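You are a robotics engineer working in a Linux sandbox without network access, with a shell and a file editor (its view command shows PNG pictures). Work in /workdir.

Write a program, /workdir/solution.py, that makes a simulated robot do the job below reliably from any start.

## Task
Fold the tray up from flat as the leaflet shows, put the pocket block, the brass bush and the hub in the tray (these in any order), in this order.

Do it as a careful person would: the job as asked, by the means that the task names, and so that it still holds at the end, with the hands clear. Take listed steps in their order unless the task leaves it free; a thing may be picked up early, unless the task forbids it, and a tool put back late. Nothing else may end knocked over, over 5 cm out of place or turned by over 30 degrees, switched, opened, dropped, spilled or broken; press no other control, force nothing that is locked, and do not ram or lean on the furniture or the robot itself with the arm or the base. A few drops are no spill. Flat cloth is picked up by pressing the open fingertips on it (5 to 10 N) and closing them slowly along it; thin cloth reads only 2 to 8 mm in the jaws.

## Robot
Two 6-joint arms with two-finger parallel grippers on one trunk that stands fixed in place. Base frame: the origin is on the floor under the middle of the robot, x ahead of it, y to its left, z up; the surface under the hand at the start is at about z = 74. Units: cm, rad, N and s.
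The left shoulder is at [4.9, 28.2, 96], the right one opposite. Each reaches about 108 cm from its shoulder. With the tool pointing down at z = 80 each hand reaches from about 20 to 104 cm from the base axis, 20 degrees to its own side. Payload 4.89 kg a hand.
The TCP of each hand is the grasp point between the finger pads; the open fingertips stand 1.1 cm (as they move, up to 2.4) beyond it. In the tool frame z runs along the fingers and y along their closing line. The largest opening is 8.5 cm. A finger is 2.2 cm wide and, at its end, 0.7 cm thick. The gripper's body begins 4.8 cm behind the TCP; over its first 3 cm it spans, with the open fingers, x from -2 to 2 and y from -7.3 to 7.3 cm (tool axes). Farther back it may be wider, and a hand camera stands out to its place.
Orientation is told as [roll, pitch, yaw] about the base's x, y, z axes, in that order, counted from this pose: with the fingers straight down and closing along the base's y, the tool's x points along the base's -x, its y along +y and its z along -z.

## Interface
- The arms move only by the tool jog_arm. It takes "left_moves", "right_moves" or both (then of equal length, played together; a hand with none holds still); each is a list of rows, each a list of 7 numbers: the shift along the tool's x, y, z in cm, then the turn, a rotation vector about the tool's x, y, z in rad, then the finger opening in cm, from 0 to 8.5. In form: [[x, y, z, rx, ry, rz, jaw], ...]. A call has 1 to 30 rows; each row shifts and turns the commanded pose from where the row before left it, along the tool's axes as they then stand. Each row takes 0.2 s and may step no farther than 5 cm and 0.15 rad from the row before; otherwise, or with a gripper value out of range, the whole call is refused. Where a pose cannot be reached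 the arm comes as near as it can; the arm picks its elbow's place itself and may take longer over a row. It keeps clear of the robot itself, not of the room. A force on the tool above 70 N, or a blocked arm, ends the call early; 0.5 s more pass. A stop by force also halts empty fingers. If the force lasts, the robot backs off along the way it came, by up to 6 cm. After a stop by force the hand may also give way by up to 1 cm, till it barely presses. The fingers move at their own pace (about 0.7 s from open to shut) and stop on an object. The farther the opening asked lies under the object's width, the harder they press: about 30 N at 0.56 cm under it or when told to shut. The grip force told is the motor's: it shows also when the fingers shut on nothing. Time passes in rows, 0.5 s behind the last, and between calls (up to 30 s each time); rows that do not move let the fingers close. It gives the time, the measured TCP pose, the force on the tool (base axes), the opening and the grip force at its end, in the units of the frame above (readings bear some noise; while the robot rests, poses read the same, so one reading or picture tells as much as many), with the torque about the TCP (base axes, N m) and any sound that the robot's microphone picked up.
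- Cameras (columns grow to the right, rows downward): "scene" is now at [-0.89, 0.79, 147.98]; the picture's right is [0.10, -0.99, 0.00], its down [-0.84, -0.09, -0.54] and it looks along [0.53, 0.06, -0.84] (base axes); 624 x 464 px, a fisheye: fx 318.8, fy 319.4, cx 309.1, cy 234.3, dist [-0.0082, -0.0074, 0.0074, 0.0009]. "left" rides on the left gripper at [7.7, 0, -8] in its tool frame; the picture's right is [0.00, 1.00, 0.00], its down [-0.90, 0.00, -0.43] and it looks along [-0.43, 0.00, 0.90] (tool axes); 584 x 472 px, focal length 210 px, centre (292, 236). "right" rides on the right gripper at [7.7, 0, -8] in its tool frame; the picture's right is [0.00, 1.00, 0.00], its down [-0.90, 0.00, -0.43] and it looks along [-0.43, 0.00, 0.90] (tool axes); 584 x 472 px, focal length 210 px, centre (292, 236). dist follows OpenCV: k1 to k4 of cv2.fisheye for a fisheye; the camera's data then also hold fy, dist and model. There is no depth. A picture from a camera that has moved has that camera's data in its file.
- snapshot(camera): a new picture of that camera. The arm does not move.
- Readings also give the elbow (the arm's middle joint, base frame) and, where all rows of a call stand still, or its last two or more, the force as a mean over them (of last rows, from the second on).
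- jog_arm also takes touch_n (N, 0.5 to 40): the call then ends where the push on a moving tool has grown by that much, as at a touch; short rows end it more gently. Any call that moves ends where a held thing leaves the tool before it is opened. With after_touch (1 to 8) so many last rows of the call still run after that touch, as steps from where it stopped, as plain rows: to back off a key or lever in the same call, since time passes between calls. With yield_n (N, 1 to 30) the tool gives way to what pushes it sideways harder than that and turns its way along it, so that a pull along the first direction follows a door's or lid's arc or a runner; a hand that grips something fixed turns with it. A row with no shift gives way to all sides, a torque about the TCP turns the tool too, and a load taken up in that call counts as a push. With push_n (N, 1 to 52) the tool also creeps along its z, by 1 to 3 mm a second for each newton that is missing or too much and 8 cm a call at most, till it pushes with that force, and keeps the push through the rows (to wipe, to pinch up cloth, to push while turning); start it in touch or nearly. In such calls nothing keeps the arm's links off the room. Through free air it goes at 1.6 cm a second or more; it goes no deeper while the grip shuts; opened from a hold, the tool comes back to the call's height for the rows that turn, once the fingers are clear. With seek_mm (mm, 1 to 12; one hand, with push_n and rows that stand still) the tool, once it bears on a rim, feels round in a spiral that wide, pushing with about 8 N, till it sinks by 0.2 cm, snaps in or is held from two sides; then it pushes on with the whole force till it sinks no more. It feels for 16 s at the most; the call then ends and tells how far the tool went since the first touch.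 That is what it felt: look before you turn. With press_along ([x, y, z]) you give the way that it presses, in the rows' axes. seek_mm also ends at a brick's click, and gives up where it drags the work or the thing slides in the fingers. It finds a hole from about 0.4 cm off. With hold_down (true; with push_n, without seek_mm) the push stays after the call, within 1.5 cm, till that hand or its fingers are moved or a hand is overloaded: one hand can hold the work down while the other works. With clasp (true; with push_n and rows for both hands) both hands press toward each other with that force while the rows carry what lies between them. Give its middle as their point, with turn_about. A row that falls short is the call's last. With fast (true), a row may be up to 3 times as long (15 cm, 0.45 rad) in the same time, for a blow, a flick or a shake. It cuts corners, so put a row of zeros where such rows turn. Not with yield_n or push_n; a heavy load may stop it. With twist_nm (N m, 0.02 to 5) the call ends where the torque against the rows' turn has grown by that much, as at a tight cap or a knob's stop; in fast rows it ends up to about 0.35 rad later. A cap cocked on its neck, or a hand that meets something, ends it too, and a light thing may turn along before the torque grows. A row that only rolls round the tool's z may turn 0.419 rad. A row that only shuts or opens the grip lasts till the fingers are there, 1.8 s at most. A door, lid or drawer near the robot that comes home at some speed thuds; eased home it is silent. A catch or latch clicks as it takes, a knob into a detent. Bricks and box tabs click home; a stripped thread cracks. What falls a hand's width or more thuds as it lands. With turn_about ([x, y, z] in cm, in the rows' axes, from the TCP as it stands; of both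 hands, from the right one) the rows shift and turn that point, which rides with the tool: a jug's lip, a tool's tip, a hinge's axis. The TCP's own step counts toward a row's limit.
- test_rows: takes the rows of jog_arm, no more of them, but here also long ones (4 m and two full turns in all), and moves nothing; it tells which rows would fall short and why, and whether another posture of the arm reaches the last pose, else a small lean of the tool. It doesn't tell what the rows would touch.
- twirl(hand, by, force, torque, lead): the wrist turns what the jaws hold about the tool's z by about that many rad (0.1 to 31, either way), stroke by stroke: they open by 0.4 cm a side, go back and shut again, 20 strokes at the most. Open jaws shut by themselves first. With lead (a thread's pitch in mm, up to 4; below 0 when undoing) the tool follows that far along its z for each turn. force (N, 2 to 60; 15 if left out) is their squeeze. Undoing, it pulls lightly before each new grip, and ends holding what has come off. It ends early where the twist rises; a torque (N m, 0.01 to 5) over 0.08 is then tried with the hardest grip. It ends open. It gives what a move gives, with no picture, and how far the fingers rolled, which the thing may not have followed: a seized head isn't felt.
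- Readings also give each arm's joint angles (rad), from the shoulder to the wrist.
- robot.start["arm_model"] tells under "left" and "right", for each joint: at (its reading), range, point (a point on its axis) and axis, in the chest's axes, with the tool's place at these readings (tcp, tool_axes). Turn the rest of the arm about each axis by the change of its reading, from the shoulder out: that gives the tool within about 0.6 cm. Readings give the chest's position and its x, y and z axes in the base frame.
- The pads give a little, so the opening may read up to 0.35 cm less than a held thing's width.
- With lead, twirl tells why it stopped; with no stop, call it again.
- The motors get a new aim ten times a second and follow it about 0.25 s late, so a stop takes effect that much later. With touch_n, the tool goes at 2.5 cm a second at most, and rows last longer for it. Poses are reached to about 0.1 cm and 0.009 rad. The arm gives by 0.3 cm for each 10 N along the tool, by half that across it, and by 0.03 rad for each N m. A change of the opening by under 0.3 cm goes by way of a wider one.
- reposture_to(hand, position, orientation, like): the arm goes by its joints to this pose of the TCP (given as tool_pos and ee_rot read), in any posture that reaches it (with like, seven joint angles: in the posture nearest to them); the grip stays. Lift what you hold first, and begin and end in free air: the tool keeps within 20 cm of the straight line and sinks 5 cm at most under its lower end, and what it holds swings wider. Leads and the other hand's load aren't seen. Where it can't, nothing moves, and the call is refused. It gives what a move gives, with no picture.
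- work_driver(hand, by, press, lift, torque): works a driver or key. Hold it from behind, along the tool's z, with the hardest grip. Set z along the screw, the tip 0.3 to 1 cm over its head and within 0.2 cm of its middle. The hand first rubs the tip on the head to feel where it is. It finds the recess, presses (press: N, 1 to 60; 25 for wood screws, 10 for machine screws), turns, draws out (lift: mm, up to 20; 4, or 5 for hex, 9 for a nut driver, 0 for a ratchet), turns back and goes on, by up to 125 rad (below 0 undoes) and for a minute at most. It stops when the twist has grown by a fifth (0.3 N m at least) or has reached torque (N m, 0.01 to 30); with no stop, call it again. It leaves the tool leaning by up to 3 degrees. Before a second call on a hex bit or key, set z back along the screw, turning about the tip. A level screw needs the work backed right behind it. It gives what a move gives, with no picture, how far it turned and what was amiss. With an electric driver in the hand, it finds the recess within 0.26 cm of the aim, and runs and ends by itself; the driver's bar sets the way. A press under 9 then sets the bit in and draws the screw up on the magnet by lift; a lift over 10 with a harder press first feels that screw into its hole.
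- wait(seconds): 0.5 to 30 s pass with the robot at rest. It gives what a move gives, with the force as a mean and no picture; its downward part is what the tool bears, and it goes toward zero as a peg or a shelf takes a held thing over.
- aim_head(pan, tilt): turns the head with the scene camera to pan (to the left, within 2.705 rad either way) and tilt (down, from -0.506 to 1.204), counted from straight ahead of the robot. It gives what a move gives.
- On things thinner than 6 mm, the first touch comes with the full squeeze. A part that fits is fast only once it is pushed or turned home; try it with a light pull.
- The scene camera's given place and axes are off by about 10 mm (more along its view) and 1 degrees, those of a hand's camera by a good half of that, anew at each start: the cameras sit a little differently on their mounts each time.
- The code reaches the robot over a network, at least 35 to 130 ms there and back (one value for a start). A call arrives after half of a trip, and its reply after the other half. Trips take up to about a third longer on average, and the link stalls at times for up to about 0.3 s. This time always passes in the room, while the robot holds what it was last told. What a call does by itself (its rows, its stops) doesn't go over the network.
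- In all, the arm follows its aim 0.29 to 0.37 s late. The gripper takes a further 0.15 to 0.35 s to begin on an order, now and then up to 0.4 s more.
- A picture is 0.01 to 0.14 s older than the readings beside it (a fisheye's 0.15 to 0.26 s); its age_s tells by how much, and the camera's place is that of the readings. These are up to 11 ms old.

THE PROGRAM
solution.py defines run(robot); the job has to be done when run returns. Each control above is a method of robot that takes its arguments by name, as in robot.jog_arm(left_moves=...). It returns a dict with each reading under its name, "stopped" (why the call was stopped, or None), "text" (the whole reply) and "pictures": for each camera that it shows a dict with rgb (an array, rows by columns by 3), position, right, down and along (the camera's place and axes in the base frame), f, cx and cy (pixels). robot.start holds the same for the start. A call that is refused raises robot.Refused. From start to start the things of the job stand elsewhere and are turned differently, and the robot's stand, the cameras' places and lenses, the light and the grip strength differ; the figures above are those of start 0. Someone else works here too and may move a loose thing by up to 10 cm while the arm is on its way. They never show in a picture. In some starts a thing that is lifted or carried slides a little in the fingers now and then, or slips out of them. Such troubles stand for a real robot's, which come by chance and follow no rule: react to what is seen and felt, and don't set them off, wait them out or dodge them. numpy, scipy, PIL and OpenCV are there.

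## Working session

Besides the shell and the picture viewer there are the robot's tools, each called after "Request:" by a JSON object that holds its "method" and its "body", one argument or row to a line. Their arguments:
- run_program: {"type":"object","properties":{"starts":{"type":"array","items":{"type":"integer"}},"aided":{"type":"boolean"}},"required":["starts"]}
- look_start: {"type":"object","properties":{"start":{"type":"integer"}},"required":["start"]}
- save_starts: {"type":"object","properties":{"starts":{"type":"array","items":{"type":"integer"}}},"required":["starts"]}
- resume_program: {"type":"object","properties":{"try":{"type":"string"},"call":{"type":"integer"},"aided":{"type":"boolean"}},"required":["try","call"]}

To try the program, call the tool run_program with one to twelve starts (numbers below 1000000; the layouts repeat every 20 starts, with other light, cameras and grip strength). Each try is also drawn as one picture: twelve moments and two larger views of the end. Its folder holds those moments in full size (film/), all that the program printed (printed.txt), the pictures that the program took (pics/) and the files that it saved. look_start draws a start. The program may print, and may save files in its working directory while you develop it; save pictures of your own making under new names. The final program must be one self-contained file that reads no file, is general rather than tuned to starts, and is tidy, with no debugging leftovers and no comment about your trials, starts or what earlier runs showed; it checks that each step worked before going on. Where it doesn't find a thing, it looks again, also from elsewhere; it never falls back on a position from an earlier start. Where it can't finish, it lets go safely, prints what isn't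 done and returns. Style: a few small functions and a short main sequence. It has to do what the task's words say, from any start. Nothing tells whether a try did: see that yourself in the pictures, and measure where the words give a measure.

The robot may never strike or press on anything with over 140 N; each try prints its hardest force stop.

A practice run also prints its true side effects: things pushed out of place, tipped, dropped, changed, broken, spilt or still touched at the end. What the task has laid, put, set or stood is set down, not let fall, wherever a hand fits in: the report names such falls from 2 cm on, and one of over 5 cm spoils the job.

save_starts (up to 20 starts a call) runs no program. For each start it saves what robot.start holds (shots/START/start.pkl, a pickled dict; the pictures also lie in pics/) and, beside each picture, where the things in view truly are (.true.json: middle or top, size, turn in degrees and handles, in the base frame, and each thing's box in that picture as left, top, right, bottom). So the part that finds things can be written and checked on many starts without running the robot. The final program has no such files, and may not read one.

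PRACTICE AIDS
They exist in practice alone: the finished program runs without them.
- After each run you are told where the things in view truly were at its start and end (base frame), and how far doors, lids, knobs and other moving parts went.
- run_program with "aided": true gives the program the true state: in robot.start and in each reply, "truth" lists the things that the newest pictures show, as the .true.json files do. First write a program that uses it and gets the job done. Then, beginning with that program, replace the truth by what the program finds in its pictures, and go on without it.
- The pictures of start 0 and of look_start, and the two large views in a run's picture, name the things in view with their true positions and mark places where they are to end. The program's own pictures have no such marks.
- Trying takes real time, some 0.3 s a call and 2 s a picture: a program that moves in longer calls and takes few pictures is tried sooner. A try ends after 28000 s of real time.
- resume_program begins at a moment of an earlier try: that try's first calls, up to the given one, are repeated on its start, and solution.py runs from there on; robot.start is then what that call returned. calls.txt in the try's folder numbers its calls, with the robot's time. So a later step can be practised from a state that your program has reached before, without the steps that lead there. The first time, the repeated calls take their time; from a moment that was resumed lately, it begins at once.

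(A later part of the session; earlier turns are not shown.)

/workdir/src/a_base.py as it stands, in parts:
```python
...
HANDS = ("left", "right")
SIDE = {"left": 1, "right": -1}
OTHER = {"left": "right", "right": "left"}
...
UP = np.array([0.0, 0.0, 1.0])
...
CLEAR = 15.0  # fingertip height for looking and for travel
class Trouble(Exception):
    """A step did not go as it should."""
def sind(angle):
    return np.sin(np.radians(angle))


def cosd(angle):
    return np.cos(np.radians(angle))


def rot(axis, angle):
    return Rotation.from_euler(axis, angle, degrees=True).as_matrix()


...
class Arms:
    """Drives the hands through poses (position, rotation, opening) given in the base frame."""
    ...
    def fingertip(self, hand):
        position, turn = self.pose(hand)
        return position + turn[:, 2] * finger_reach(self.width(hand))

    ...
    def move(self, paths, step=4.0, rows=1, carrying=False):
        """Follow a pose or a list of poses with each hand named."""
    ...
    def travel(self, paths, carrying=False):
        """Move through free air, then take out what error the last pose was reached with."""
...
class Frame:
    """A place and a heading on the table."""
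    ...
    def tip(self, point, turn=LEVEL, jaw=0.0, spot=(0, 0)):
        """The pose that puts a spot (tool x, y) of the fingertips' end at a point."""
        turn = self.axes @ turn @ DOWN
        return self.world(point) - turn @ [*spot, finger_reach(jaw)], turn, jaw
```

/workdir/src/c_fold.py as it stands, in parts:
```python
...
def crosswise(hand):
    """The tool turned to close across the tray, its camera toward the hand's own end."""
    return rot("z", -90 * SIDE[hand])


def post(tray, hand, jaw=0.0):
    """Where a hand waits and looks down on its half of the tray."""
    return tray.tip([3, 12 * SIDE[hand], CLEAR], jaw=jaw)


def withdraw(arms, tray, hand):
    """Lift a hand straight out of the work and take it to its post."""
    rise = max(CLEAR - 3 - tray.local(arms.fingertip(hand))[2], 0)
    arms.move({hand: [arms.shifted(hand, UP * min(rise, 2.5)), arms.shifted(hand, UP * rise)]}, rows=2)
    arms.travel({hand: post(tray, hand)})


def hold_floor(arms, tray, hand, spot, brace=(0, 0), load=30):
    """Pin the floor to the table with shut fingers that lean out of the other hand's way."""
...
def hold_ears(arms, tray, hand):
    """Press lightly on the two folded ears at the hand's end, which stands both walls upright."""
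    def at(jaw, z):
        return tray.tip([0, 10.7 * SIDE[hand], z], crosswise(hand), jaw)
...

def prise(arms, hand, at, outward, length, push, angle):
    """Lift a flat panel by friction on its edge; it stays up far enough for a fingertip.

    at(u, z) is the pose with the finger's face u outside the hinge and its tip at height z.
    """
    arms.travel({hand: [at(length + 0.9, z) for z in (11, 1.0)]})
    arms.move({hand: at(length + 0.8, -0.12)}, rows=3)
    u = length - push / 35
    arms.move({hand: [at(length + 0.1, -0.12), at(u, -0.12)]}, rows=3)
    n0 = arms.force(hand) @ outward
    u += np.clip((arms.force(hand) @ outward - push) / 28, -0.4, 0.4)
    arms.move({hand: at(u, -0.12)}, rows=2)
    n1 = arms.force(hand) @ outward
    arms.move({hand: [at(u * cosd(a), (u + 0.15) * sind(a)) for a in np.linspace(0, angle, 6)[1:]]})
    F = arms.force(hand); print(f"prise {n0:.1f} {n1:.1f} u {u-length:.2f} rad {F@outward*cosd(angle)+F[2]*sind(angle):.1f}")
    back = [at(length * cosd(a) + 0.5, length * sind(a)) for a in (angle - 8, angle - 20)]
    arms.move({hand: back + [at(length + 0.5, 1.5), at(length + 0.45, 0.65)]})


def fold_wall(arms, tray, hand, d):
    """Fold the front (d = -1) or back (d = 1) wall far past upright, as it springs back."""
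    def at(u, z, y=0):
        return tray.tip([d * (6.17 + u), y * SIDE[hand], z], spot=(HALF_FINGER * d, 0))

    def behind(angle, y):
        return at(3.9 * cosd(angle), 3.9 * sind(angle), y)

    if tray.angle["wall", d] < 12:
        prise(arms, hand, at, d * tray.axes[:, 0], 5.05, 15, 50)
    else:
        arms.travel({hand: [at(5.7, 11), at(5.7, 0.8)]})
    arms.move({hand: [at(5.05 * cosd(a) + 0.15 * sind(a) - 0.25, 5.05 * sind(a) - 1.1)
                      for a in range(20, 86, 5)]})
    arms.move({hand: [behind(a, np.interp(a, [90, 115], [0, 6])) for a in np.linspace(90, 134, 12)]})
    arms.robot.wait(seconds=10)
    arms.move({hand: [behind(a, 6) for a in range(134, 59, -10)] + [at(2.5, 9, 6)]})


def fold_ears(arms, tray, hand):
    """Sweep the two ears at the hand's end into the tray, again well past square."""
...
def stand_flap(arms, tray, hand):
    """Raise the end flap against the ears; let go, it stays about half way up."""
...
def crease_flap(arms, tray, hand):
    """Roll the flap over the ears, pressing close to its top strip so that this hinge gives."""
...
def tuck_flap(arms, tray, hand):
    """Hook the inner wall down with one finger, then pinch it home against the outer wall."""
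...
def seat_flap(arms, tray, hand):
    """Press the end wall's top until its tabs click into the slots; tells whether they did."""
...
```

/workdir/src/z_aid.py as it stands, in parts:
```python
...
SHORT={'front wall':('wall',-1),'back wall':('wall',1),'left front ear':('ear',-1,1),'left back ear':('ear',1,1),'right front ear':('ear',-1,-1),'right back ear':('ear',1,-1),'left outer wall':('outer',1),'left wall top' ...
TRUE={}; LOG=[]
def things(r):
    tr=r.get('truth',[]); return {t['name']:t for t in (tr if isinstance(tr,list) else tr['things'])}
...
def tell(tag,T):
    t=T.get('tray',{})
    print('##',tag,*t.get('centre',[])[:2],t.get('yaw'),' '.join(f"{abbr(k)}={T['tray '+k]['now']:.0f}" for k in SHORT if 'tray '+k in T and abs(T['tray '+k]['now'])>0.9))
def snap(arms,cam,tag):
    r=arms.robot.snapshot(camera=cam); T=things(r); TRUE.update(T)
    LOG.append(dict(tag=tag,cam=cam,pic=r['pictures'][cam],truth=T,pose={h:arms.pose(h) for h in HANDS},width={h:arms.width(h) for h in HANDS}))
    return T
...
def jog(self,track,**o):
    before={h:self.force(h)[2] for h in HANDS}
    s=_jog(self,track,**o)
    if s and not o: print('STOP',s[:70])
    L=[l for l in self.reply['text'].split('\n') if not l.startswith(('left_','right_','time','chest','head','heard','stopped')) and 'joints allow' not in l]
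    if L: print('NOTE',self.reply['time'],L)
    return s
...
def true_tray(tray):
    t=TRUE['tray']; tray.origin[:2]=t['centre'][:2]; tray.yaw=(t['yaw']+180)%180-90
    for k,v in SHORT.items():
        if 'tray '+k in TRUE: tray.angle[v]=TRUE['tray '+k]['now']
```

Request:
{"method": "run_program", "body": {
  "starts": [0],
  "aided": true
}}

```text
start 0: the program ran to its end; ended at 465 s after 207 calls; force stops 0; side effects: none; picture: runs/027_start0/film.png
truly, at the start (base frame, cm): tray middle [62.6, 6.7, 74.1], turned -107.0 degrees; pocket block middle [63.9, 34.2, 75.1], turned -90.0 degrees; tray inside top [63.0, 6.6, 74.3], turned -107.0 degrees; brass bush middle [76.1, -9.9, 75.6], turned 118.0 degrees; hub middle [62.8, -21.3, 75.3], turned 105.0 degrees; tray left front ear middle [58.3, 21.9, 74.1], turned to 0.0 degrees (shut 90.0, open 0.0); tray left wall top middle [67.4, 22.3, 74.1], turned to 0.0 degrees (shut 90.0, open 0.0); tray left inner wall middle [68.2, 25.0, 74.1], turned to 0.0 degrees (shut 90.0, open 0.0); tray left outer wall middle [66.5, 19.5, 74.1], turned to 0.0 degrees (shut 90.0, open 0.0); tray right inner wall middle [57.0, -11.6, 74.1], turned to 0.0 degrees (shut 90.0, open 0.0); tray right back ear middle [66.9, -8.4, 74.1], turned to 0.0 degrees (shut 90.0, open 0.0); tray right wall top middle [57.8, -8.8, 74.1], turned to 0.0 degrees (shut 90.0, open 0.0); tray left back ear middle [74.7, 16.8, 74.1], turned to 0.0 degrees (shut 90.0, open 0.0); tray right outer wall middle [58.7, -6.1, 74.1], turned to 0.0 degrees (shut 90.0, open 0.0); tray front wall middle [54.3, 9.3, 74.1], turned to 0.0 degrees (shut 90.0, open 0.0); tray back wall middle [70.9, 4.2, 74.1], turned to 0.0 degrees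 (shut 90.0, open 0.0)
truly, at the end (base frame, cm): tray middle [63.4, 8.3, 74.1], turned -107.0 degrees; pocket block middle [63.9, 34.2, 75.1], turned -90.0 degrees; tray inside top [63.8, 8.2, 74.3], turned -107.0 degrees; brass bush middle [76.1, -9.9, 75.6], turned 118.0 degrees; hub middle [62.8, -21.3, 75.3], turned 105.0 degrees; tray left inner wall middle [66.7, 19.3, 79.4], turned to 63.7 degrees (shut 90.0, open 0.0); tray left wall top middle [67.4, 21.7, 78.5], turned to 50.1 degrees (shut 90.0, open 0.0); tray left back ear middle [70.2, 17.4, 77.0], turned to 87.2 degrees (shut 90.0, open 0.0); tray right back ear middle [64.1, -2.9, 77.0], turned to 88.4 degrees (shut 90.0, open 0.0); tray left outer wall middle [67.0, 20.2, 76.2], turned to 51.7 degrees (shut 90.0, open 0.0); tray right outer wall middle [59.5, -4.5, 74.2], turned to 0.1 degrees (shut 90.0, open 0.0); tray right wall top middle [58.7, -7.3, 74.2], turned to 0.4 degrees (shut 90.0, open 0.0); tray right inner wall middle [57.9, -10.0, 74.2], turned to 0.6 degrees (shut 90.0, open 0.0); tray back wall middle [69.7, 6.4, 76.7], turned to 79.1 degrees (shut 90.0, open 0.0); tray left front ear middle [59.0, 23.4, 74.2], turned to 0.2 degrees (shut 90.0, open 0.0); tray right front ear middle [51.4, -1.8, 74.2], turned to 0.3 degrees (shut 90.0, open 0.0)
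truly, parts that move: tray left front ear turns from 90 (shut) to 0 (open) degrees: 0 at the start, 0 to 0.2 on the way, 0.2 at the end; tray left wall top turns from 90 (shut) to 0 (open) degrees: 0 at the start, -0.1 to 99.2 on the way, 50.1 at the end; tray left inner wall turns from 90 (shut) to 0 (open) degrees: 0 at the start, 0 to 110.4 on the way, 63.7 at the end; tray left outer wall turns from 90 (shut) to 0 (open) degrees: 0 at the start, -0.1 to 90.6 on the way, 51.7 at the end; tray right inner wall turns from 90 (shut) to 0 (open) degrees: 0 at the start, 0 to 0.6 on the way, 0.6 at the end; tray right back ear turns from 90 (shut) to 0 (open) degrees: 0 at the start, -0.1 to 148.4 on the way, 88.4 at the end; tray right wall top turns from 90 (shut) to 0 (open) degrees: 0 at the start, -0.1 to 0.5 on the way, 0.4 at the end; tray left back ear turns from 90 (shut) to 0 (open) degrees: 0 at the start, -0.1 to 151.5 on the way, 87.2 at the end
 0.00 8.49 0.61 | tip -0.18 8.38 0.79 | F 1 -2 1 | w 2.58
tuck-1.7 l cmd -0.00 9.06 0.65 | tip -0.15 9.03 0.84 | F -0 -2 0 | w 2.03
STOP stopped in row 3 (left hand): the held thing left the tool; the comman
tuck-1.2 l cmd 0.00 9.62 0.70 | tip -0.04 9.65 0.67 | F -1 -1 1 | w 1.41
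STOP stopped in row 3 (left hand): the held thing left the tool; the comman
tuck-0.7 l cmd -0.00 10.13 0.70 | tip -0.01 10.15 0.71 | F -1 2 1 | w 0.89
shut l cmd -0.00 10.58 0.70 | tip -0.02 10.59 0.71 | F 1 0 -0 | w 0.89
## shut 62.9 6.5 -107.0 bw=92 lbe=90 rbe=90 low=90 lwt=70 liw=110
home True
## tucked 62.9 6.6 -107.0 bw=92 lbe=89 rbe=88 low=52 lwt=54 liw=64
seat l cmd 0.00 10.30 4.00 | tip 0.03 10.28 5.30 | F -5 -2 30 | w 0.0
[]
## seated 62.9 6.6 -107.0 bw=79 lbe=90 rbe=88 low=52 lwt=48 liw=64
hold l cmd -0.30 1.73 0.25 | tip -0.07 1.76 0.60 | F -2 -3 19 | w 0.0
## held 63.2 7.5 -107.0 bw=92 lbe=125 rbe=88 low=70 lwt=44 liw=76
prise 7.9 8.9 u -0.55 rad 0.8
stood r cmd -0.00 -8.34 8.56 | tip -0.02 -8.27 8.64 | F -0 -0 -0 | w 0.01
## stand 63.4 8.2 -107.0 bw=92 lbe=119 rbe=88 low=71 lwt=44 liw=76
## stood 63.4 8.2 -107.0 bw=92 rbe=88 low=72 lwt=44 liw=78
crease70 r cmd -0.00 -9.04 5.12 | tip -0.01 -8.87 5.07 | F -1 -0 0 | w 0.01
crease90 r cmd 0.00 -9.00 4.70 | tip 0.04 -8.87 4.61 | F 0 0 -0 | w 0.01
crease100 r cmd -0.00 -9.00 4.38 | tip 0.04 -8.96 4.27 | F -1 1 -0 | w 0.01
## pressed 63.4 8.2 -107.0 bw=92 rbe=88 low=73 lwt=44 liw=78
## creased 63.4 8.3 -107.0 bw=92 rbe=88 low=73 lwt=43 liw=79
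## creased 63.4 8.3 -107.0 bw=92 rbe=88 low=73 lwt=43 liw=79
tuck-3.45 r cmd 0.00 -7.39 3.50 | tip 0.01 -7.34 3.54 | F -0 -0 1 | w 3.61
tuck-2.95 r cmd 0.00 -7.90 2.80 | tip -0.00 -7.94 2.84 | F 1 0 1 | w 3.1
tuck-2.9 r cmd 0.00 -7.92 1.70 | tip -0.05 -7.93 1.77 | F 0 -0 -0 | w 3.1
tuck-2.9 r cmd 0.00 -7.92 0.60 | tip -0.05 -7.92 0.64 | F 0 -1 -0 | w 3.1
tuck-2.3 r cmd -0.00 -8.53 0.60 | tip -0.00 -8.51 0.61 | F -0 -0 0 | w 2.49
tuck-1.7 r cmd -0.00 -9.13 0.65 | tip 0.07 -9.20 0.67 | F -0 0 -1 | w 1.89
tuck-1.2 r cmd 0.00 -9.63 0.70 | tip 0.01 -9.69 0.72 | F 1 0 -0 | w 1.39
tuck-0.7 r cmd -0.00 -10.13 0.70 | tip 0.02 -10.16 0.74 | F -0 -0 1 | w 0.89
shut r cmd -0.00 -10.58 0.71 | tip 0.00 -10.60 0.76 | F 0 1 1 | w 0.32
## shut 63.4 8.3 -107.0 bw=91 rbe=89 low=73 lwt=44 liw=79
home False
## tucked 63.4 8.3 -107.0 bw=91 rbe=88 low=73 lwt=44 liw=78
seat r cmd -0.00 -10.30 4.00 | tip -0.07 -10.29 3.99 | F 0 0 -0 | w 0.02
[]
## seated 63.4 8.3 -107.0 bw=79 lbe=87 rbe=88 low=52 lwt=50 liw=64
```

```bash
cd /workdir; head -60 runs/027_start0/printed.txt | cut -c1-170
```

```text
## v1 62.6 6.7 -107.0 
## v1 62.6 6.7 -107.0 
## v2 62.6 6.7 -107.0 
## v2 62.6 6.7 -107.0 
## v3 62.6 6.7 -107.0 
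## v3 62.6 6.7 -107.0 
hold r cmd 2.69 -1.10 -1.45 | tip 3.03 -1.00 0.11 | F 2 -1 28 | w 0.0
## held 62.6 6.7 -107.0 
prise 15.7 14.5 u -0.40 rad 0.2
## wall 62.8 6.7 -107.0 
hold l cmd -3.07 0.95 -1.15 | tip -2.96 0.92 0.09 | F -5 -1 30 | w 0.0
## held 62.6 6.7 -107.0 
prise 11.5 14.3 u -0.56 rad 11.4
## wall 62.6 6.7 -108.0 bw=79
hold r cmd -0.07 -2.46 -0.99 | tip 0.10 -2.55 0.10 | F -1 -2 20 | w 0.0
## held 62.6 6.8 -108.0 bw=79
## ears 62.6 6.8 -108.0 bw=75 lbe=90
hold l cmd -0.05 2.37 -0.71 | tip 0.05 2.53 0.13 | F -1 -1 20 | w 0.0
## held 62.5 6.8 -108.0 bw=75 lbe=90
## ears 62.5 6.8 -108.0 bw=74 lbe=89 rbe=88
hold r cmd -0.08 -2.51 -1.17 | tip 0.16 -2.59 0.11 | F -0 -2 29 | w 0.0
## held 62.5 6.8 -108.0 bw=74 lbe=89 rbe=88
prise 9.4 14.2 u -0.50 rad 13.3
stood l cmd -0.00 8.34 8.56 | tip -0.02 8.42 8.69 | F 1 -1 2 | w 0.0
## stand 62.5 6.8 -108.0 bw=74 lbe=89 rbe=88 low=83 lwt=11 liw=45
## stood 62.5 6.8 -108.0 bw=74 lbe=89 rbe=88 low=47 lwt=1 liw=24
ears0 r cmd 0.00 -10.70 4.35 | tip 0.09 -10.54 4.57 | F -0 -0 5 | w 5.82
ears1 r cmd 0.00 -10.70 4.51 | tip 0.06 -10.64 4.66 | F -2 -1 3 | w 6.55
## steady 62.6 6.6 -107.0 bw=92 lbe=89 rbe=91 low=47 lwt=1 liw=23
crease70 l cmd -0.00 9.04 5.12 | tip 0.05 8.91 5.74 | F -3 -0 12 | w 0.0
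crease90 l cmd 0.00 9.00 4.70 | tip 0.03 8.88 5.59 | F -5 1 17 | w 0.0
crease100 l cmd -0.00 9.00 4.38 | tip 0.06 8.90 5.37 | F -7 1 22 | w 0.0
## pressed 62.7 6.5 -107.0 bw=92 lbe=90 rbe=93 low=90 lwt=70 liw=32
## creased 62.7 6.5 -107.0 bw=92 lbe=90 rbe=93 low=51 lwt=40 liw=24
## creased 62.7 6.5 -107.0 bw=92 lbe=90 rbe=93 low=51 lwt=40 liw=24
tuck-3.45 l cmd -0.00 7.40 3.50 | tip -0.15 7.40 3.90 | F -0 -0 2 | w 3.61
tuck-2.95 l cmd 0.00 7.85 2.81 | tip -0.16 7.82 3.07 | F -0 -1 2 | w 3.21
tuck-2.9 l cmd -0.00 7.98 1.70 | tip -0.16 7.98 1.98 | F 0 -1 2 | w 2.99
tuck-2.9 l cmd -0.00 7.98 0.60 | tip -0.23 7.97 0.85 | F -0 -1 2 | w 2.99
tuck-2.3 l cmd 0.00 8.49 0.61 | tip -0.18 8.38 0.79 | F 1 -2 1 | w 2.58
tuck-1.7 l cmd -0.00 9.06 0.65 | tip -0.15 9.03 0.84 | F -0 -2 0 | w 2.03
STOP stopped in row 3 (left hand): the held thing left the tool; the comman
tuck-1.2 l cmd 0.00 9.62 0.70 | tip -0.04 9.65 0.67 | F -1 -1 1 | w 1.41
STOP stopped in row 3 (left hand): the held thing left the tool; the comman
tuck-0.7 l cmd -0.00 10.13 0.70 | tip -0.01 10.15 0.71 | F -1 2 1 | w 0.89
shut l cmd -0.00 10.58 0.70 | tip -0.02 10.59 0.71 | F 1 0 -0 | w 0.89
## shut 62.9 6.5 -107.0 bw=92 lbe=90 rbe=90 low=90 lwt=70 liw=110
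home True
## tucked 62.9 6.6 -107.0 bw=92 lbe=89 rbe=88 low=52 lwt=54 liw=64
seat l cmd 0.00 10.30 4.00 | tip 0.03 10.28 5.30 | F -5 -2 30 | w 0.0
[]
## seated 62.9 6.6 -107.0 bw=79 lbe=90 rbe=88 low=52 lwt=48 liw=64
hold l cmd -0.30 1.73 0.25 | tip -0.07 1.76 0.60 | F -2 -3 19 | w 0.0
## held 63.2 7.5 -107.0 bw=92 lbe=125 rbe=88 low=70 lwt=44 liw=76
prise 7.9 8.9 u -0.55 rad 0.8
stood r cmd -0.00 -8.34 8.56 | tip -0.02 -8.27 8.64 | F -0 -0 -0 | w 0.01
## stand 63.4 8.2 -107.0 bw=92 lbe=119 rbe=88 low=71 lwt=44 liw=76
## stood 63.4 8.2 -107.0 bw=92 rbe=88 low=72 lwt=44 liw=78
crease70 r cmd -0.00 -9.04 5.12 | tip -0.01 -8.87 5.07 | F -1 -0 0 | w 0.01
crease90 r cmd 0.00 -9.00 4.70 | tip 0.04 -8.87 4.61 | F 0 0 -0 | w 0.01
```

```bash
cd /workdir/src
python - <<'EOF'
s=open('c_fold.py').read()
old=s[s.index("def prise("):s.index("def fold_wall(")]
new='''def prise(arms, hand, at, outward, length, push, angle):
    """Lift a flat panel by friction on its edge; it stays up far enough for a fingertip.

    at(u, z) is the pose with the finger's face u outside the hinge and its tip at height z.
    """
    arms.travel({hand: [at(length + 0.9, z) for z in (11, 1.0)]})
    for force in (push, push + 3, push + 6):
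        arms.move({hand: at(length + 0.8, -0.12)}, rows=3)
        u = length - force / 35
        arms.move({hand: [at(length + 0.1, -0.12), at(u, -0.12)]}, rows=3)
        n0 = arms.force(hand) @ outward
        u += np.clip((arms.force(hand) @ outward - force) / 28, -0.4, 0.4)
        arms.move({hand: at(u, -0.12)}, rows=2)
        n1 = arms.force(hand) @ outward; nz = arms.force(hand)[2]
        arms.move({hand: [at(u * cosd(a), (u + 0.15) * sind(a)) for a in np.linspace(0, angle, 6)[1:]]})
        bearing = arms.force(hand) @ (outward * cosd(angle) + UP * sind(angle))
        print(f"prise {n0:.1f} {n1:.1f} z {nz:.1f} u {u-length:.2f} rad {bearing:.1f}")
        back = [at(length * cosd(a) + 0.5, length * sind(a)) for a in (angle - 8, angle - 20)]
        arms.move({hand: back + [at(length + 0.5, 1.5), at(length + 0.45, 0.65)]})
        if bearing > 4:
            return
    raise Trouble("the card's edge slipped off the finger")


'''
s=s.replace(old,new); open('c_fold.py','w').write(s)
EOF
cat > t1.py <<'EOF'
PEEK=False
def look(arms,tray,hand,tag):
    T=snap(arms,hand,tag); true_tray(tray)
    if tag not in('v1','v2','v3','held'): tell(tag,T)
def run(robot):
    np.set_printoptions(suppress=True,precision=2)
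    try: main(robot)
    except Trouble as e: print('TROUBLE',e)
    finally: pickle.dump(LOG,open('log.pkl','wb'))
def need(ok,what):
    if not ok: raise Trouble(what)
def main(robot):
    arms=Arms(robot); TRUE.update(things(robot.start))
    robot.aim_head(pan=0.0,tilt=0.9); snap(arms,'scene','scene')
    tray=Frame([0,0,74],0); tray.angle={v:0 for v in SHORT.values()}; true_tray(tray); A=tray.angle
    arms.travel({h:post(tray,h) for h in HANDS})
    for h in HANDS: look(arms,tray,h,'v1')
    arms.travel({h:tray.tip([0,12*SIDE[h],CLEAR],crosswise(h)) for h in HANDS})
    for h in HANDS: look(arms,tray,h,'v2')
    arms.travel({h:tray.tip([4,14*SIDE[h],8],rot('z',20*SIDE[h])) for h in HANDS})
    for h in HANDS: look(arms,tray,h,'v3')
    arms.travel({h:post(tray,h) for h in HANDS})
    for d in (-1,1):
        h='left' if d*tray.yaw>0 or (tray.yaw==0 and d<0) else 'right'; k=OTHER[h]
        hold_floor(arms,tray,k,(-3*d,SIDE[k]),(6*d,0)); look(arms,tray,h,'held')
        fold_wall(arms,tray,h,d); withdraw(arms,tray,h); look(arms,tray,h,'wall'); withdraw(arms,tray,k)
        need(A['wall',d]>70,'wall')
    for h in HANDS:
        k=OTHER[h]
        hold_floor(arms,tray,k,(0,2.5*SIDE[k]),load=20); look(arms,tray,h,'held')
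        fold_ears(arms,tray,h); withdraw(arms,tray,h); look(arms,tray,h,'ears'); withdraw(arms,tray,k)
    for h in HANDS:
        k=OTHER[h]; s=SIDE[h]
        hold_floor(arms,tray,k,(0,2.5*SIDE[k]),(0,4*SIDE[h])); look(arms,tray,h,'held')
        stand_flap(arms,tray,h); withdraw(arms,tray,h); look(arms,tray,h,'stood')
        if h=='left':
            withdraw(arms,tray,k); hold_ears(arms,tray,k); look(arms,tray,h,'steady')
        crease_flap(arms,tray,h); withdraw(arms,tray,h); look(arms,tray,h,'creased')
        print('home',tuck_flap(arms,tray,h)); withdraw(arms,tray,h); look(arms,tray,h,'tucked')
        need(A['outer',s]>80,'tuck')
        seat_flap(arms,tray,h); withdraw(arms,tray,h); withdraw(arms,tray,k); look(arms,tray,h,'seated')
    snap(arms,'scene','end')
EOF
sed -i 's/^        show(arms, tray, hand, f"tuck{u}".*/        if u in (-2.95, -1.7, -0.7): show(arms, tray, hand, f"tuck{u}", (0, -s * arms.width(hand) \/ 2))/; /show(arms, tray, hand, "hold", edge)/d' c_fold.py
cat a_base.py c_fold.py z_aid.py t1.py > ../solution.py
```

```text
(no output)
```

Request:
{"method": "run_program", "body": {
  "starts": [0,8,14],
  "aided": true
}}

```text
start 0: the program ran to its end; ended at 481 s after 207 calls; force stops 0; side effects: none; picture: runs/028_start0/film.png
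truly, at the start (base frame, cm): tray middle [62.6, 6.7, 74.1], turned -107.0 degrees; pocket block middle [63.9, 34.2, 75.1], turned -90.0 degrees; tray inside top [63.0, 6.6, 74.3], turned -107.0 degrees; brass bush middle [76.1, -9.9, 75.6], turned 118.0 degrees; hub middle [62.8, -21.3, 75.3], turned 105.0 degrees; tray left front ear middle [58.3, 21.9, 74.1], turned to 0.0 degrees (shut 90.0, open 0.0); tray left wall top middle [67.4, 22.3, 74.1], turned to 0.0 degrees (shut 90.0, open 0.0); tray left inner wall middle [68.2, 25.0, 74.1], turned to 0.0 degrees (shut 90.0, open 0.0); tray left outer wall middle [66.5, 19.5, 74.1], turned to 0.0 degrees (shut 90.0, open 0.0); tray right inner wall middle [57.0, -11.6, 74.1], turned to 0.0 degrees (shut 90.0, open 0.0); tray right back ear middle [66.9, -8.4, 74.1], turned to 0.0 degrees (shut 90.0, open 0.0); tray right wall top middle [57.8, -8.8, 74.1], turned to 0.0 degrees (shut 90.0, open 0.0); tray left back ear middle [74.7, 16.8, 74.1], turned to 0.0 degrees (shut 90.0, open 0.0); tray right outer wall middle [58.7, -6.1, 74.1], turned to 0.0 degrees (shut 90.0, open 0.0); tray front wall middle [54.3, 9.3, 74.1], turned to 0.0 degrees (shut 90.0, open 0.0); tray back wall middle [70.9, 4.2, 74.1], turned to 0.0 degrees (shut 90.0, open 0.0)
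truly, at the end (base frame, cm): tray middle [62.7, 6.7, 74.2], turned -108.0 degrees; pocket block middle [63.9, 34.2, 75.1], turned -90.0 degrees; tray inside top [63.1, 6.6, 74.3], turned -108.0 degrees; brass bush middle [76.1, -9.9, 75.6], turned 118.0 degrees; hub middle [62.8, -21.3, 75.3], turned 105.0 degrees; tray right wall top middle [59.5, -3.3, 79.2], turned to 91.6 degrees (shut 90.0, open 0.0); tray left wall top middle [66.0, 16.7, 79.2], turned to 95.1 degrees (shut 90.0, open 0.0); tray right back ear middle [62.7, -4.4, 76.5], turned to 89.5 degrees (shut 90.0, open 0.0); tray right outer wall middle [59.4, -3.7, 76.7], turned to 89.5 degrees (shut 90.0, open 0.0); tray left outer wall middle [66.1, 17.0, 76.7], turned to 89.5 degrees (shut 90.0, open 0.0); tray right inner wall middle [59.6, -3.0, 76.7], turned to 87.6 degrees (shut 90.0, open 0.0); tray left inner wall middle [65.8, 16.3, 76.7], turned to 84.1 degrees (shut 90.0, open 0.0); tray right front ear middle [56.3, -2.3, 76.5], turned to 89.5 degrees (shut 90.0, open 0.0); tray left front ear middle [62.7, 17.7, 76.5], turned to 89.5 degrees (shut 90.0, open 0.0); tray back wall middle [68.5, 4.8, 76.7], turned to 91.2 degrees (shut 90.0, open 0.0); tray front wall middle [56.9, 8.5, 76.7], turned to 90.8 degrees (shut 90.0, open 0.0)
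truly, parts that move: tray left front ear turns from 90 (shut) to 0 (open) degrees: 0 at the start, -0.1 to 149 on the way, 89.5 at the end; tray left wall top turns from 90 (shut) to 0 (open) degrees: 0 at the start, -0.1 to 98.5 on the way, 95.1 at the end; tray left inner wall turns from 90 (shut) to 0 (open) degrees: 0 at the start, 0 to 106.8 on the way, 84.1 at the end; tray left outer wall turns from 90 (shut) to 0 (open) degrees: 0 at the start, -0.1 to 90.3 on the way, 89.5 at the end; tray right inner wall turns from 90 (shut) to 0 (open) degrees: 0 at the start, 0 to 108.4 on the way, 87.6 at the end; tray right back ear turns from 90 (shut) to 0 (open) degrees: 0 at the start, 0 to 148.4 on the way, 89.5 at the end; tray right wall top turns from 90 (shut) to 0 (open) degrees: 0 at the start, -0.1 to 98.4 on the way, 91.6 at the end; tray left back ear turns from 90 (shut) to 0 (open) degrees: 0 at the start, -0.1 to 147.4 on the way, 89.5 at the end
 0.06 -10.71 4.76 | F 1 0 7 | w 6.63
## steady 62.5 6.7 -108.0 fw=90 bw=90 lbe=88 rfe=89 rbe=88 low=50 lwt=1 liw=21
crease70 l cmd -0.00 9.04 5.12 | tip 0.06 8.70 5.65 | F -3 -1 13 | w 0.0
crease90 l cmd 0.00 9.00 4.70 | tip 0.10 8.82 5.35 | F -5 -0 18 | w 0.0
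crease100 l cmd 0.00 9.00 4.38 | tip 0.09 8.85 5.08 | F -3 0 17 | w 0.0
## creased 62.3 6.3 -108.0 fw=90 bw=91 lbe=88 rfe=94 rbe=95 low=52 lwt=56 liw=21
tuck-2.95 l cmd -0.00 7.94 2.79 | tip 0.02 7.99 2.61 | F -1 2 1 | w 3.01
STOP stopped in row 3 (left hand): the held thing left the tool; the comman
STOP stopped in row 3 (left hand): the held thing left the tool; the comman
tuck-1.7 l cmd 0.00 9.17 0.65 | tip -0.04 9.19 0.72 | F -0 -0 0 | w 1.82
STOP stopped in row 3 (left hand): the held thing left the tool; the comman
tuck-0.7 l cmd 0.00 10.11 0.70 | tip 0.04 10.08 0.75 | F 0 -3 2 | w 0.93
shut l cmd 0.00 10.58 0.70 | tip 0.04 10.54 0.74 | F -2 -0 4 | w 0.92
home True
## tucked 62.4 6.3 -108.0 fw=91 bw=92 lbe=90 rfe=97 rbe=98 low=90 lwt=80 liw=99 row=1
seat l cmd -0.00 10.30 4.00 | tip -0.05 10.22 5.33 | F -8 -1 31 | w 0.0
['heard: click, click']
## seated 62.4 6.3 -108.0 bw=92 lfe=90 lbe=90 rfe=90 rbe=88 low=90 lwt=92 liw=87
prise 11.6 12.9 z 6.8 u -0.42 rad 10.5
stood r cmd -0.00 -8.34 8.56 | tip 0.21 -8.40 8.50 | F -1 -1 3 | w 0.01
## stood 62.6 6.7 -108.0 fw=91 bw=91 lfe=90 lbe=90 rfe=90 rbe=88 low=90 lwt=95 liw=85 rwt=6 riw=27
crease70 r cmd -0.00 -9.04 5.12 | tip 0.16 -9.06 5.72 | F -2 -5 11 | w 0.01
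crease90 r cmd -0.00 -9.00 4.70 | tip 0.15 -8.91 5.40 | F -2 -0 14 | w 0.01
crease100 r cmd -0.00 -9.00 4.38 | tip 0.16 -8.90 5.07 | F -2 -1 14 | w 0.01
## creased 62.6 6.7 -108.0 fw=91 bw=91 lfe=90 lbe=90 rfe=90 rbe=88 low=90 lwt=95 liw=85 rwt=56 riw=27
tuck-2.95 r cmd 0.00 -7.86 2.81 | tip 0.00 -7.83 2.87 | F 1 0 2 | w 3.18
STOP stopped in row 3 (right hand): the held thing left the tool; the comma
STOP stopped in row 1 (right hand): the held thing left the tool; the comma
tuck-1.7 r cmd 0.00 -9.14 0.65 | tip 0.03 -9.13 0.66 | F -1 -0 0 | w 1.87
tuck-0.7 r cmd 0.00 -10.12 0.70 | tip 0.01 -10.04 0.76 | F 1 3 0 | w 0.92
shut r cmd -0.00 -10.58 0.70 | tip 0.02 -10.50 0.73 | F 1 3 0 | w 0.92
home True
## tucked 62.7 6.7 -108.0 fw=91 bw=91 lfe=90 lbe=90 rbe=90 low=90 lwt=95 liw=84 row=90 rwt=79 riw=100
seat r cmd 0.00 -10.30 4.00 | tip -0.00 -10.25 5.34 | F -6 -3 30 | w 0.0
['heard: click, click']
## seated 62.7 6.7 -108.0 bw=91 lfe=90 lbe=90 rfe=90 rbe=90 low=90 lwt=95 liw=84 row=90 rwt=92 riw=88

start 8: the program ran to its end; ended at 56 s after 32 calls; force stops 0; side effects: none; picture: runs/028_start8/film.png
truly, at the start (base frame, cm): tray middle [52.4, 10.8, 74.1], turned 132.0 degrees; pocket block middle [52.6, 39.0, 75.1], turned -135.0 degrees; tray inside top [52.1, 10.5, 74.3], turned 132.0 degrees; brass bush middle [61.4, -29.1, 75.6], turned -129.0 degrees; hub middle [55.6, -19.4, 75.3], turned 159.0 degrees; tray left back ear middle [54.8, -4.8, 74.1], turned to 0.0 degrees (shut 90.0, open 0.0); tray right front ear middle [50.0, 26.3, 74.1], turned to 0.0 degrees (shut 90.0, open 0.0); tray front wall middle [58.9, 16.6, 74.1], turned to 0.0 degrees (shut 90.0, open 0.0); tray left inner wall middle [65.1, -3.5, 74.1], turned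 to 0.0 degrees (shut 90.0, open 0.0); tray left wall top middle [63.2, -1.4, 74.1], turned to 0.0 degrees (shut 90.0, open 0.0); tray left outer wall middle [61.3, 0.8, 74.1], turned to 0.0 degrees (shut 90.0, open 0.0); tray right outer wall middle [43.5, 20.8, 74.1], turned to 0.0 degrees (shut 90.0, open 0.0); tray right wall top middle [41.5, 22.9, 74.1], turned to 0.0 degrees (shut 90.0, open 0.0); tray leaflet middle [83.5, 13.7, 87.3], turned -86.0 degrees; tray back wall middle [45.9, 5.0, 74.1], turned to 0.0 degrees (shut 90.0, open 0.0); tray right inner wall middle [39.7, 25.0, 74.1], turned to 0.0 degrees (shut 90.0, open 0.0)
truly, at the end (base frame, cm): tray middle [52.3, 10.7, 74.1], turned 132.0 degrees; pocket block middle [52.6, 39.0, 75.1], turned -135.0 degrees; tray inside top [52.0, 10.4, 74.3], turned 132.0 degrees; brass bush middle [61.4, -29.1, 75.6], turned -129.0 degrees; hub middle [55.6, -19.4, 75.3], turned 159.0 degrees; tray left outer wall middle [61.3, 0.8, 74.2], turned to 0.0 degrees (shut 90.0, open 0.0); tray right outer wall middle [43.3, 20.7, 74.2], turned to 0.1 degrees (shut 90.0, open 0.0); tray left back ear middle [56.2, -3.5, 76.5], turned to -0.5 degrees (shut 90.0, open 0.0); tray right back ear middle [38.5, 16.1, 76.5], turned to -0.5 degrees (shut 90.0, open 0.0); tray left wall top middle [63.2, -1.4, 74.2], turned to -0.0 degrees (shut 90.0, open 0.0); tray left front ear middle [67.5, 6.7, 74.2], turned to 0.0 degrees (shut 90.0, open 0.0); tray right front ear middle [49.8, 26.3, 74.2], turned to 0.0 degrees (shut 90.0, open 0.0); tray right wall top middle [41.4, 22.8, 74.2], turned to -0.0 degrees (shut 90.0, open 0.0); tray left inner wall middle [65.1, -3.5, 74.2], turned to -0.0 degrees (shut 90.0, open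 0.0); tray right inner wall middle [39.5, 24.9, 74.2], turned to -0.0 degrees (shut 90.0, open 0.0); tray back wall middle [47.4, 6.3, 76.7], turned to 79.5 degrees (shut 90.0, open 0.0)
truly, parts that move: tray left back ear turns from 90 (shut) to 0 (open) degrees: 0 at the start, -0.5 to 0 on the way, -0.5 at the end; tray right front ear turns from 90 (shut) to 0 (open) degrees: 0 at the start, 0 to 0 on the way, 0 at the end; tray front wall turns from 90 (shut) to 0 (open) degrees: 0 at the start, 0 to 0 on the way, 0 at the end; tray left inner wall turns from 90 (shut) to 0 (open) degrees: 0 at the start, 0 to 0 on the way, -0 at the end; tray left wall top turns from 90 (shut) to 0 (open) degrees: 0 at the start, 0 to 0 on the way, -0 at the end; tray left outer wall turns from 90 (shut) to 0 (open) degrees: 0 at the start, 0 to 0 on the way, 0 at the end; tray right outer wall turns from 90 (shut) to 0 (open) degrees: 0 at the start, 0 to 0.1 on the way, 0.1 at the end; tray right wall top turns from 90 (shut) to 0 (open) degrees: 0 at the start, 0 to 0 on the way, -0 at the end
prise 13.1 14.2 z 6.3 u -0.49 rad 16.0
## wall 52.5 10.8 132.0 bw=80
TROUBLE wall

start 14: the program ran to its end; ended at 59 s after 32 calls; force stops 0; side effects: none; picture: runs/028_start14/film.png
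truly, at the start (base frame, cm): tray middle [57.1, 0.2, 74.1], turned 44.0 degrees; pocket block middle [60.4, 33.7, 75.1], turned 7.0 degrees; tray inside top [56.8, 0.5, 74.3], turned 44.0 degrees; brass bush middle [58.6, -32.9, 75.6], turned -86.0 degrees; hub middle [60.8, -22.6, 75.3], turned -22.0 degrees; tray right back ear middle [60.7, 15.6, 74.1], turned to 0.0 degrees (shut 90.0, open 0.0); tray right inner wall middle [70.9, 13.5, 74.1], turned to 0.0 degrees (shut 90.0, open 0.0); tray right wall top middle [68.9, 11.5, 74.1], turned to 0.0 degrees (shut 90.0, open 0.0); tray left front ear middle [53.5, -15.1, 74.1], turned to 0.0 degrees (shut 90.0, open 0.0); tray right outer wall middle [66.8, 9.5, 74.1], turned to 0.0 degrees (shut 90.0, open 0.0); tray front wall middle [63.1, -6.1, 74.1], turned to 0.0 degrees (shut 90.0, open 0.0); tray leaflet middle [91.4, 5.3, 87.3], turned -81.0 degrees; tray right front ear middle [72.6, 3.2, 74.1], turned to 0.0 degrees (shut 90.0, open 0.0); tray left outer wall middle [47.4, -9.0, 74.1], turned to 0.0 degrees (shut 90.0, open 0.0); tray left wall top middle [45.3, -11.0, 74.1], turned to 0.0 degrees (shut 90.0, open 0.0); tray back wall middle [51.1, 6.6, 74.1], turned to 0.0 degrees (shut 90.0, open 0.0)
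truly, at the end (base frame, cm): tray middle [57.0, 0.3, 74.1], turned 44.0 degrees; pocket block middle [60.4, 33.7, 75.1], turned 7.0 degrees; tray inside top [56.7, 0.6, 74.3], turned 44.0 degrees; brass bush middle [58.6, -32.9, 75.6], turned -86.0 degrees; hub middle [60.8, -22.6, 75.3], turned -22.0 degrees; tray right outer wall middle [66.7, 9.5, 74.2], turned to 0.0 degrees (shut 90.0, open 0.0); tray left outer wall middle [47.3, -8.9, 74.2], turned to 0.0 degrees (shut 90.0, open 0.0); tray right back ear middle [62.0, 14.2, 76.5], turned to -1.3 degrees (shut 90.0, open 0.0); tray left back ear middle [42.9, -4.0, 76.5], turned to -1.3 degrees (shut 90.0, open 0.0); tray right wall top middle [68.8, 11.5, 74.2], turned to -0.0 degrees (shut 90.0, open 0.0); tray left front ear middle [53.3, -15.0, 74.2], turned to 0.0 degrees (shut 90.0, open 0.0); tray left wall top middle [45.2, -10.9, 74.2], turned to -0.0 degrees (shut 90.0, open 0.0); tray right front ear middle [72.5, 3.2, 74.2], turned to 0.0 degrees (shut 90.0, open 0.0); tray right inner wall middle [70.8, 13.5, 74.2], turned to -0.0 degrees (shut 90.0, open 0.0); tray left inner wall middle [43.1, -12.9, 74.2], turned to -0.0 degrees (shut 90.0, open 0.0); tray back wall middle [52.5, 5.1, 76.7], turned to 80.1 degrees (shut 90.0, open 0.0)
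truly, parts that move: tray right back ear turns from 90 (shut) to 0 (open) degrees: 0 at the start, -2.1 to 0 on the way, -1.3 at the end; tray right inner wall turns from 90 (shut) to 0 (open) degrees: 0 at the start, 0 to 0 on the way, -0 at the end; tray right wall top turns from 90 (shut) to 0 (open) degrees: 0 at the start, 0 to 0 on the way, -0 at the end; tray left front ear turns from 90 (shut) to 0 (open) degrees: 0 at the start, 0 to 0 on the way, 0 at the end; tray right outer wall turns from 90 (shut) to 0 (open) degrees: 0 at the start, 0 to 0 on the way, 0 at the end; tray front wall turns from 90 (shut) to 0 (open) degrees: 0 at the start, 0 to 0 on the way, 0 at the end; tray right front ear turns from 90 (shut) to 0 (open) degrees: 0 at the start, 0 to 0 on the way, 0 at the end; tray left outer wall turns from 90 (shut) to 0 (open) degrees: 0 at the start, 0 to 0 on the way, 0 at the end
prise 13.5 15.5 z 12.1 u -0.48 rad 19.4
## wall 57.2 0.3 44.0 bw=80 lbe=-1 rbe=-1
TROUBLE wall
```

```bash
cd /workdir/src
python - <<'EOF'
s=open('z_aid.py').read()
s=s.replace("""tray.angle[v]=TRUE['tray '+k]['now']""","""tray.angle[v if t['yaw']<0 else (v[0],*[-x for x in v[1:]])]=TRUE['tray '+k]['now']""")
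s=s.replace("if s and not o: print('STOP',s[:70])","if s and not o and 'left the tool' not in s: print('STOP',s)")
open('z_aid.py','w').write(s)
s=open('t1.py').read()
s=s.replace("def run(robot):","""def run(robot):
    import sys,io; out=sys.stdout; sys.stdout=open('trace.txt','w')""").replace("    finally: pickle","    finally: sys.stdout.close(); sys.stdout=out; print(open('trace.txt').read().split('\\n')[-2]); pickle")
open('t1.py','w').write(s)
EOF
cat a_base.py c_fold.py z_aid.py t1.py > ../solution.py; ls -la ../runs/028_start0 | head -20
```

```text
total 23288
drwxr-xr-x  4 agent agent     4096 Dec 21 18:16 .
drwxr-xr-x 31 agent agent     4096 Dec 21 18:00 ..
-rw-r--r--  1 agent agent     3971 Jan  1  1970 calls.txt
drwxr-xr-x  2 agent agent     4096 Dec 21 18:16 film
-rw-r--r--  1 agent agent  1282471 Jan  1  1970 film.png
-rw-r--r--  1 agent agent 22514802 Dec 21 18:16 log.pkl
drwxr-xr-x  2 agent agent     4096 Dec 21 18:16 pics
-rw-r--r--  1 agent agent     3090 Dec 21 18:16 printed.txt
-rw-r--r--  1 agent agent    20395 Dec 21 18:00 solution.py
```

View /workdir/runs/028_start0/film.png

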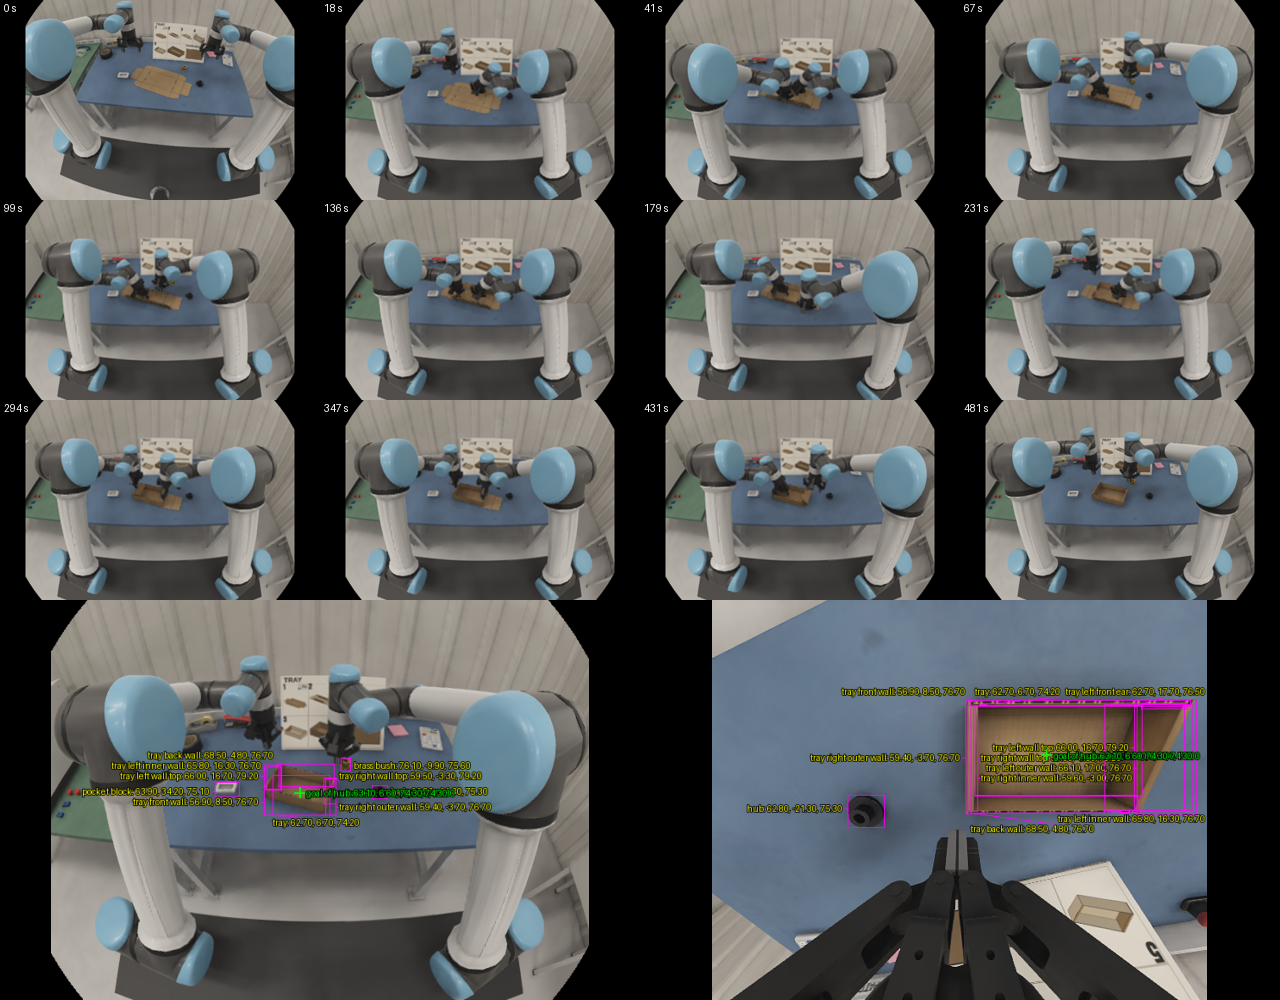

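```bash
cd /workdir; for r in 026_start0 027_start0 028_start0 028_start8 028_start14; do stat -c '%y %n' runs/$r/solution.py runs/$r/printed.txt | cut -c12-19,36-; done; df -h /workdir | tail -1
```

```text
17:37:57 runs/026_start0/solution.py
17:46:44 runs/026_start0/printed.txt
17:50:00 runs/027_start0/solution.py
17:59:04 runs/027_start0/printed.txt
18:00:42 runs/028_start0/solution.py
18:16:23 runs/028_start0/printed.txt
18:00:42 runs/028_start8/solution.py
18:02:11 runs/028_start8/printed.txt
18:00:43 runs/028_start14/solution.py
18:02:14 runs/028_start14/printed.txt
/dev/vda        252G  1.7G   80G   3% /
```

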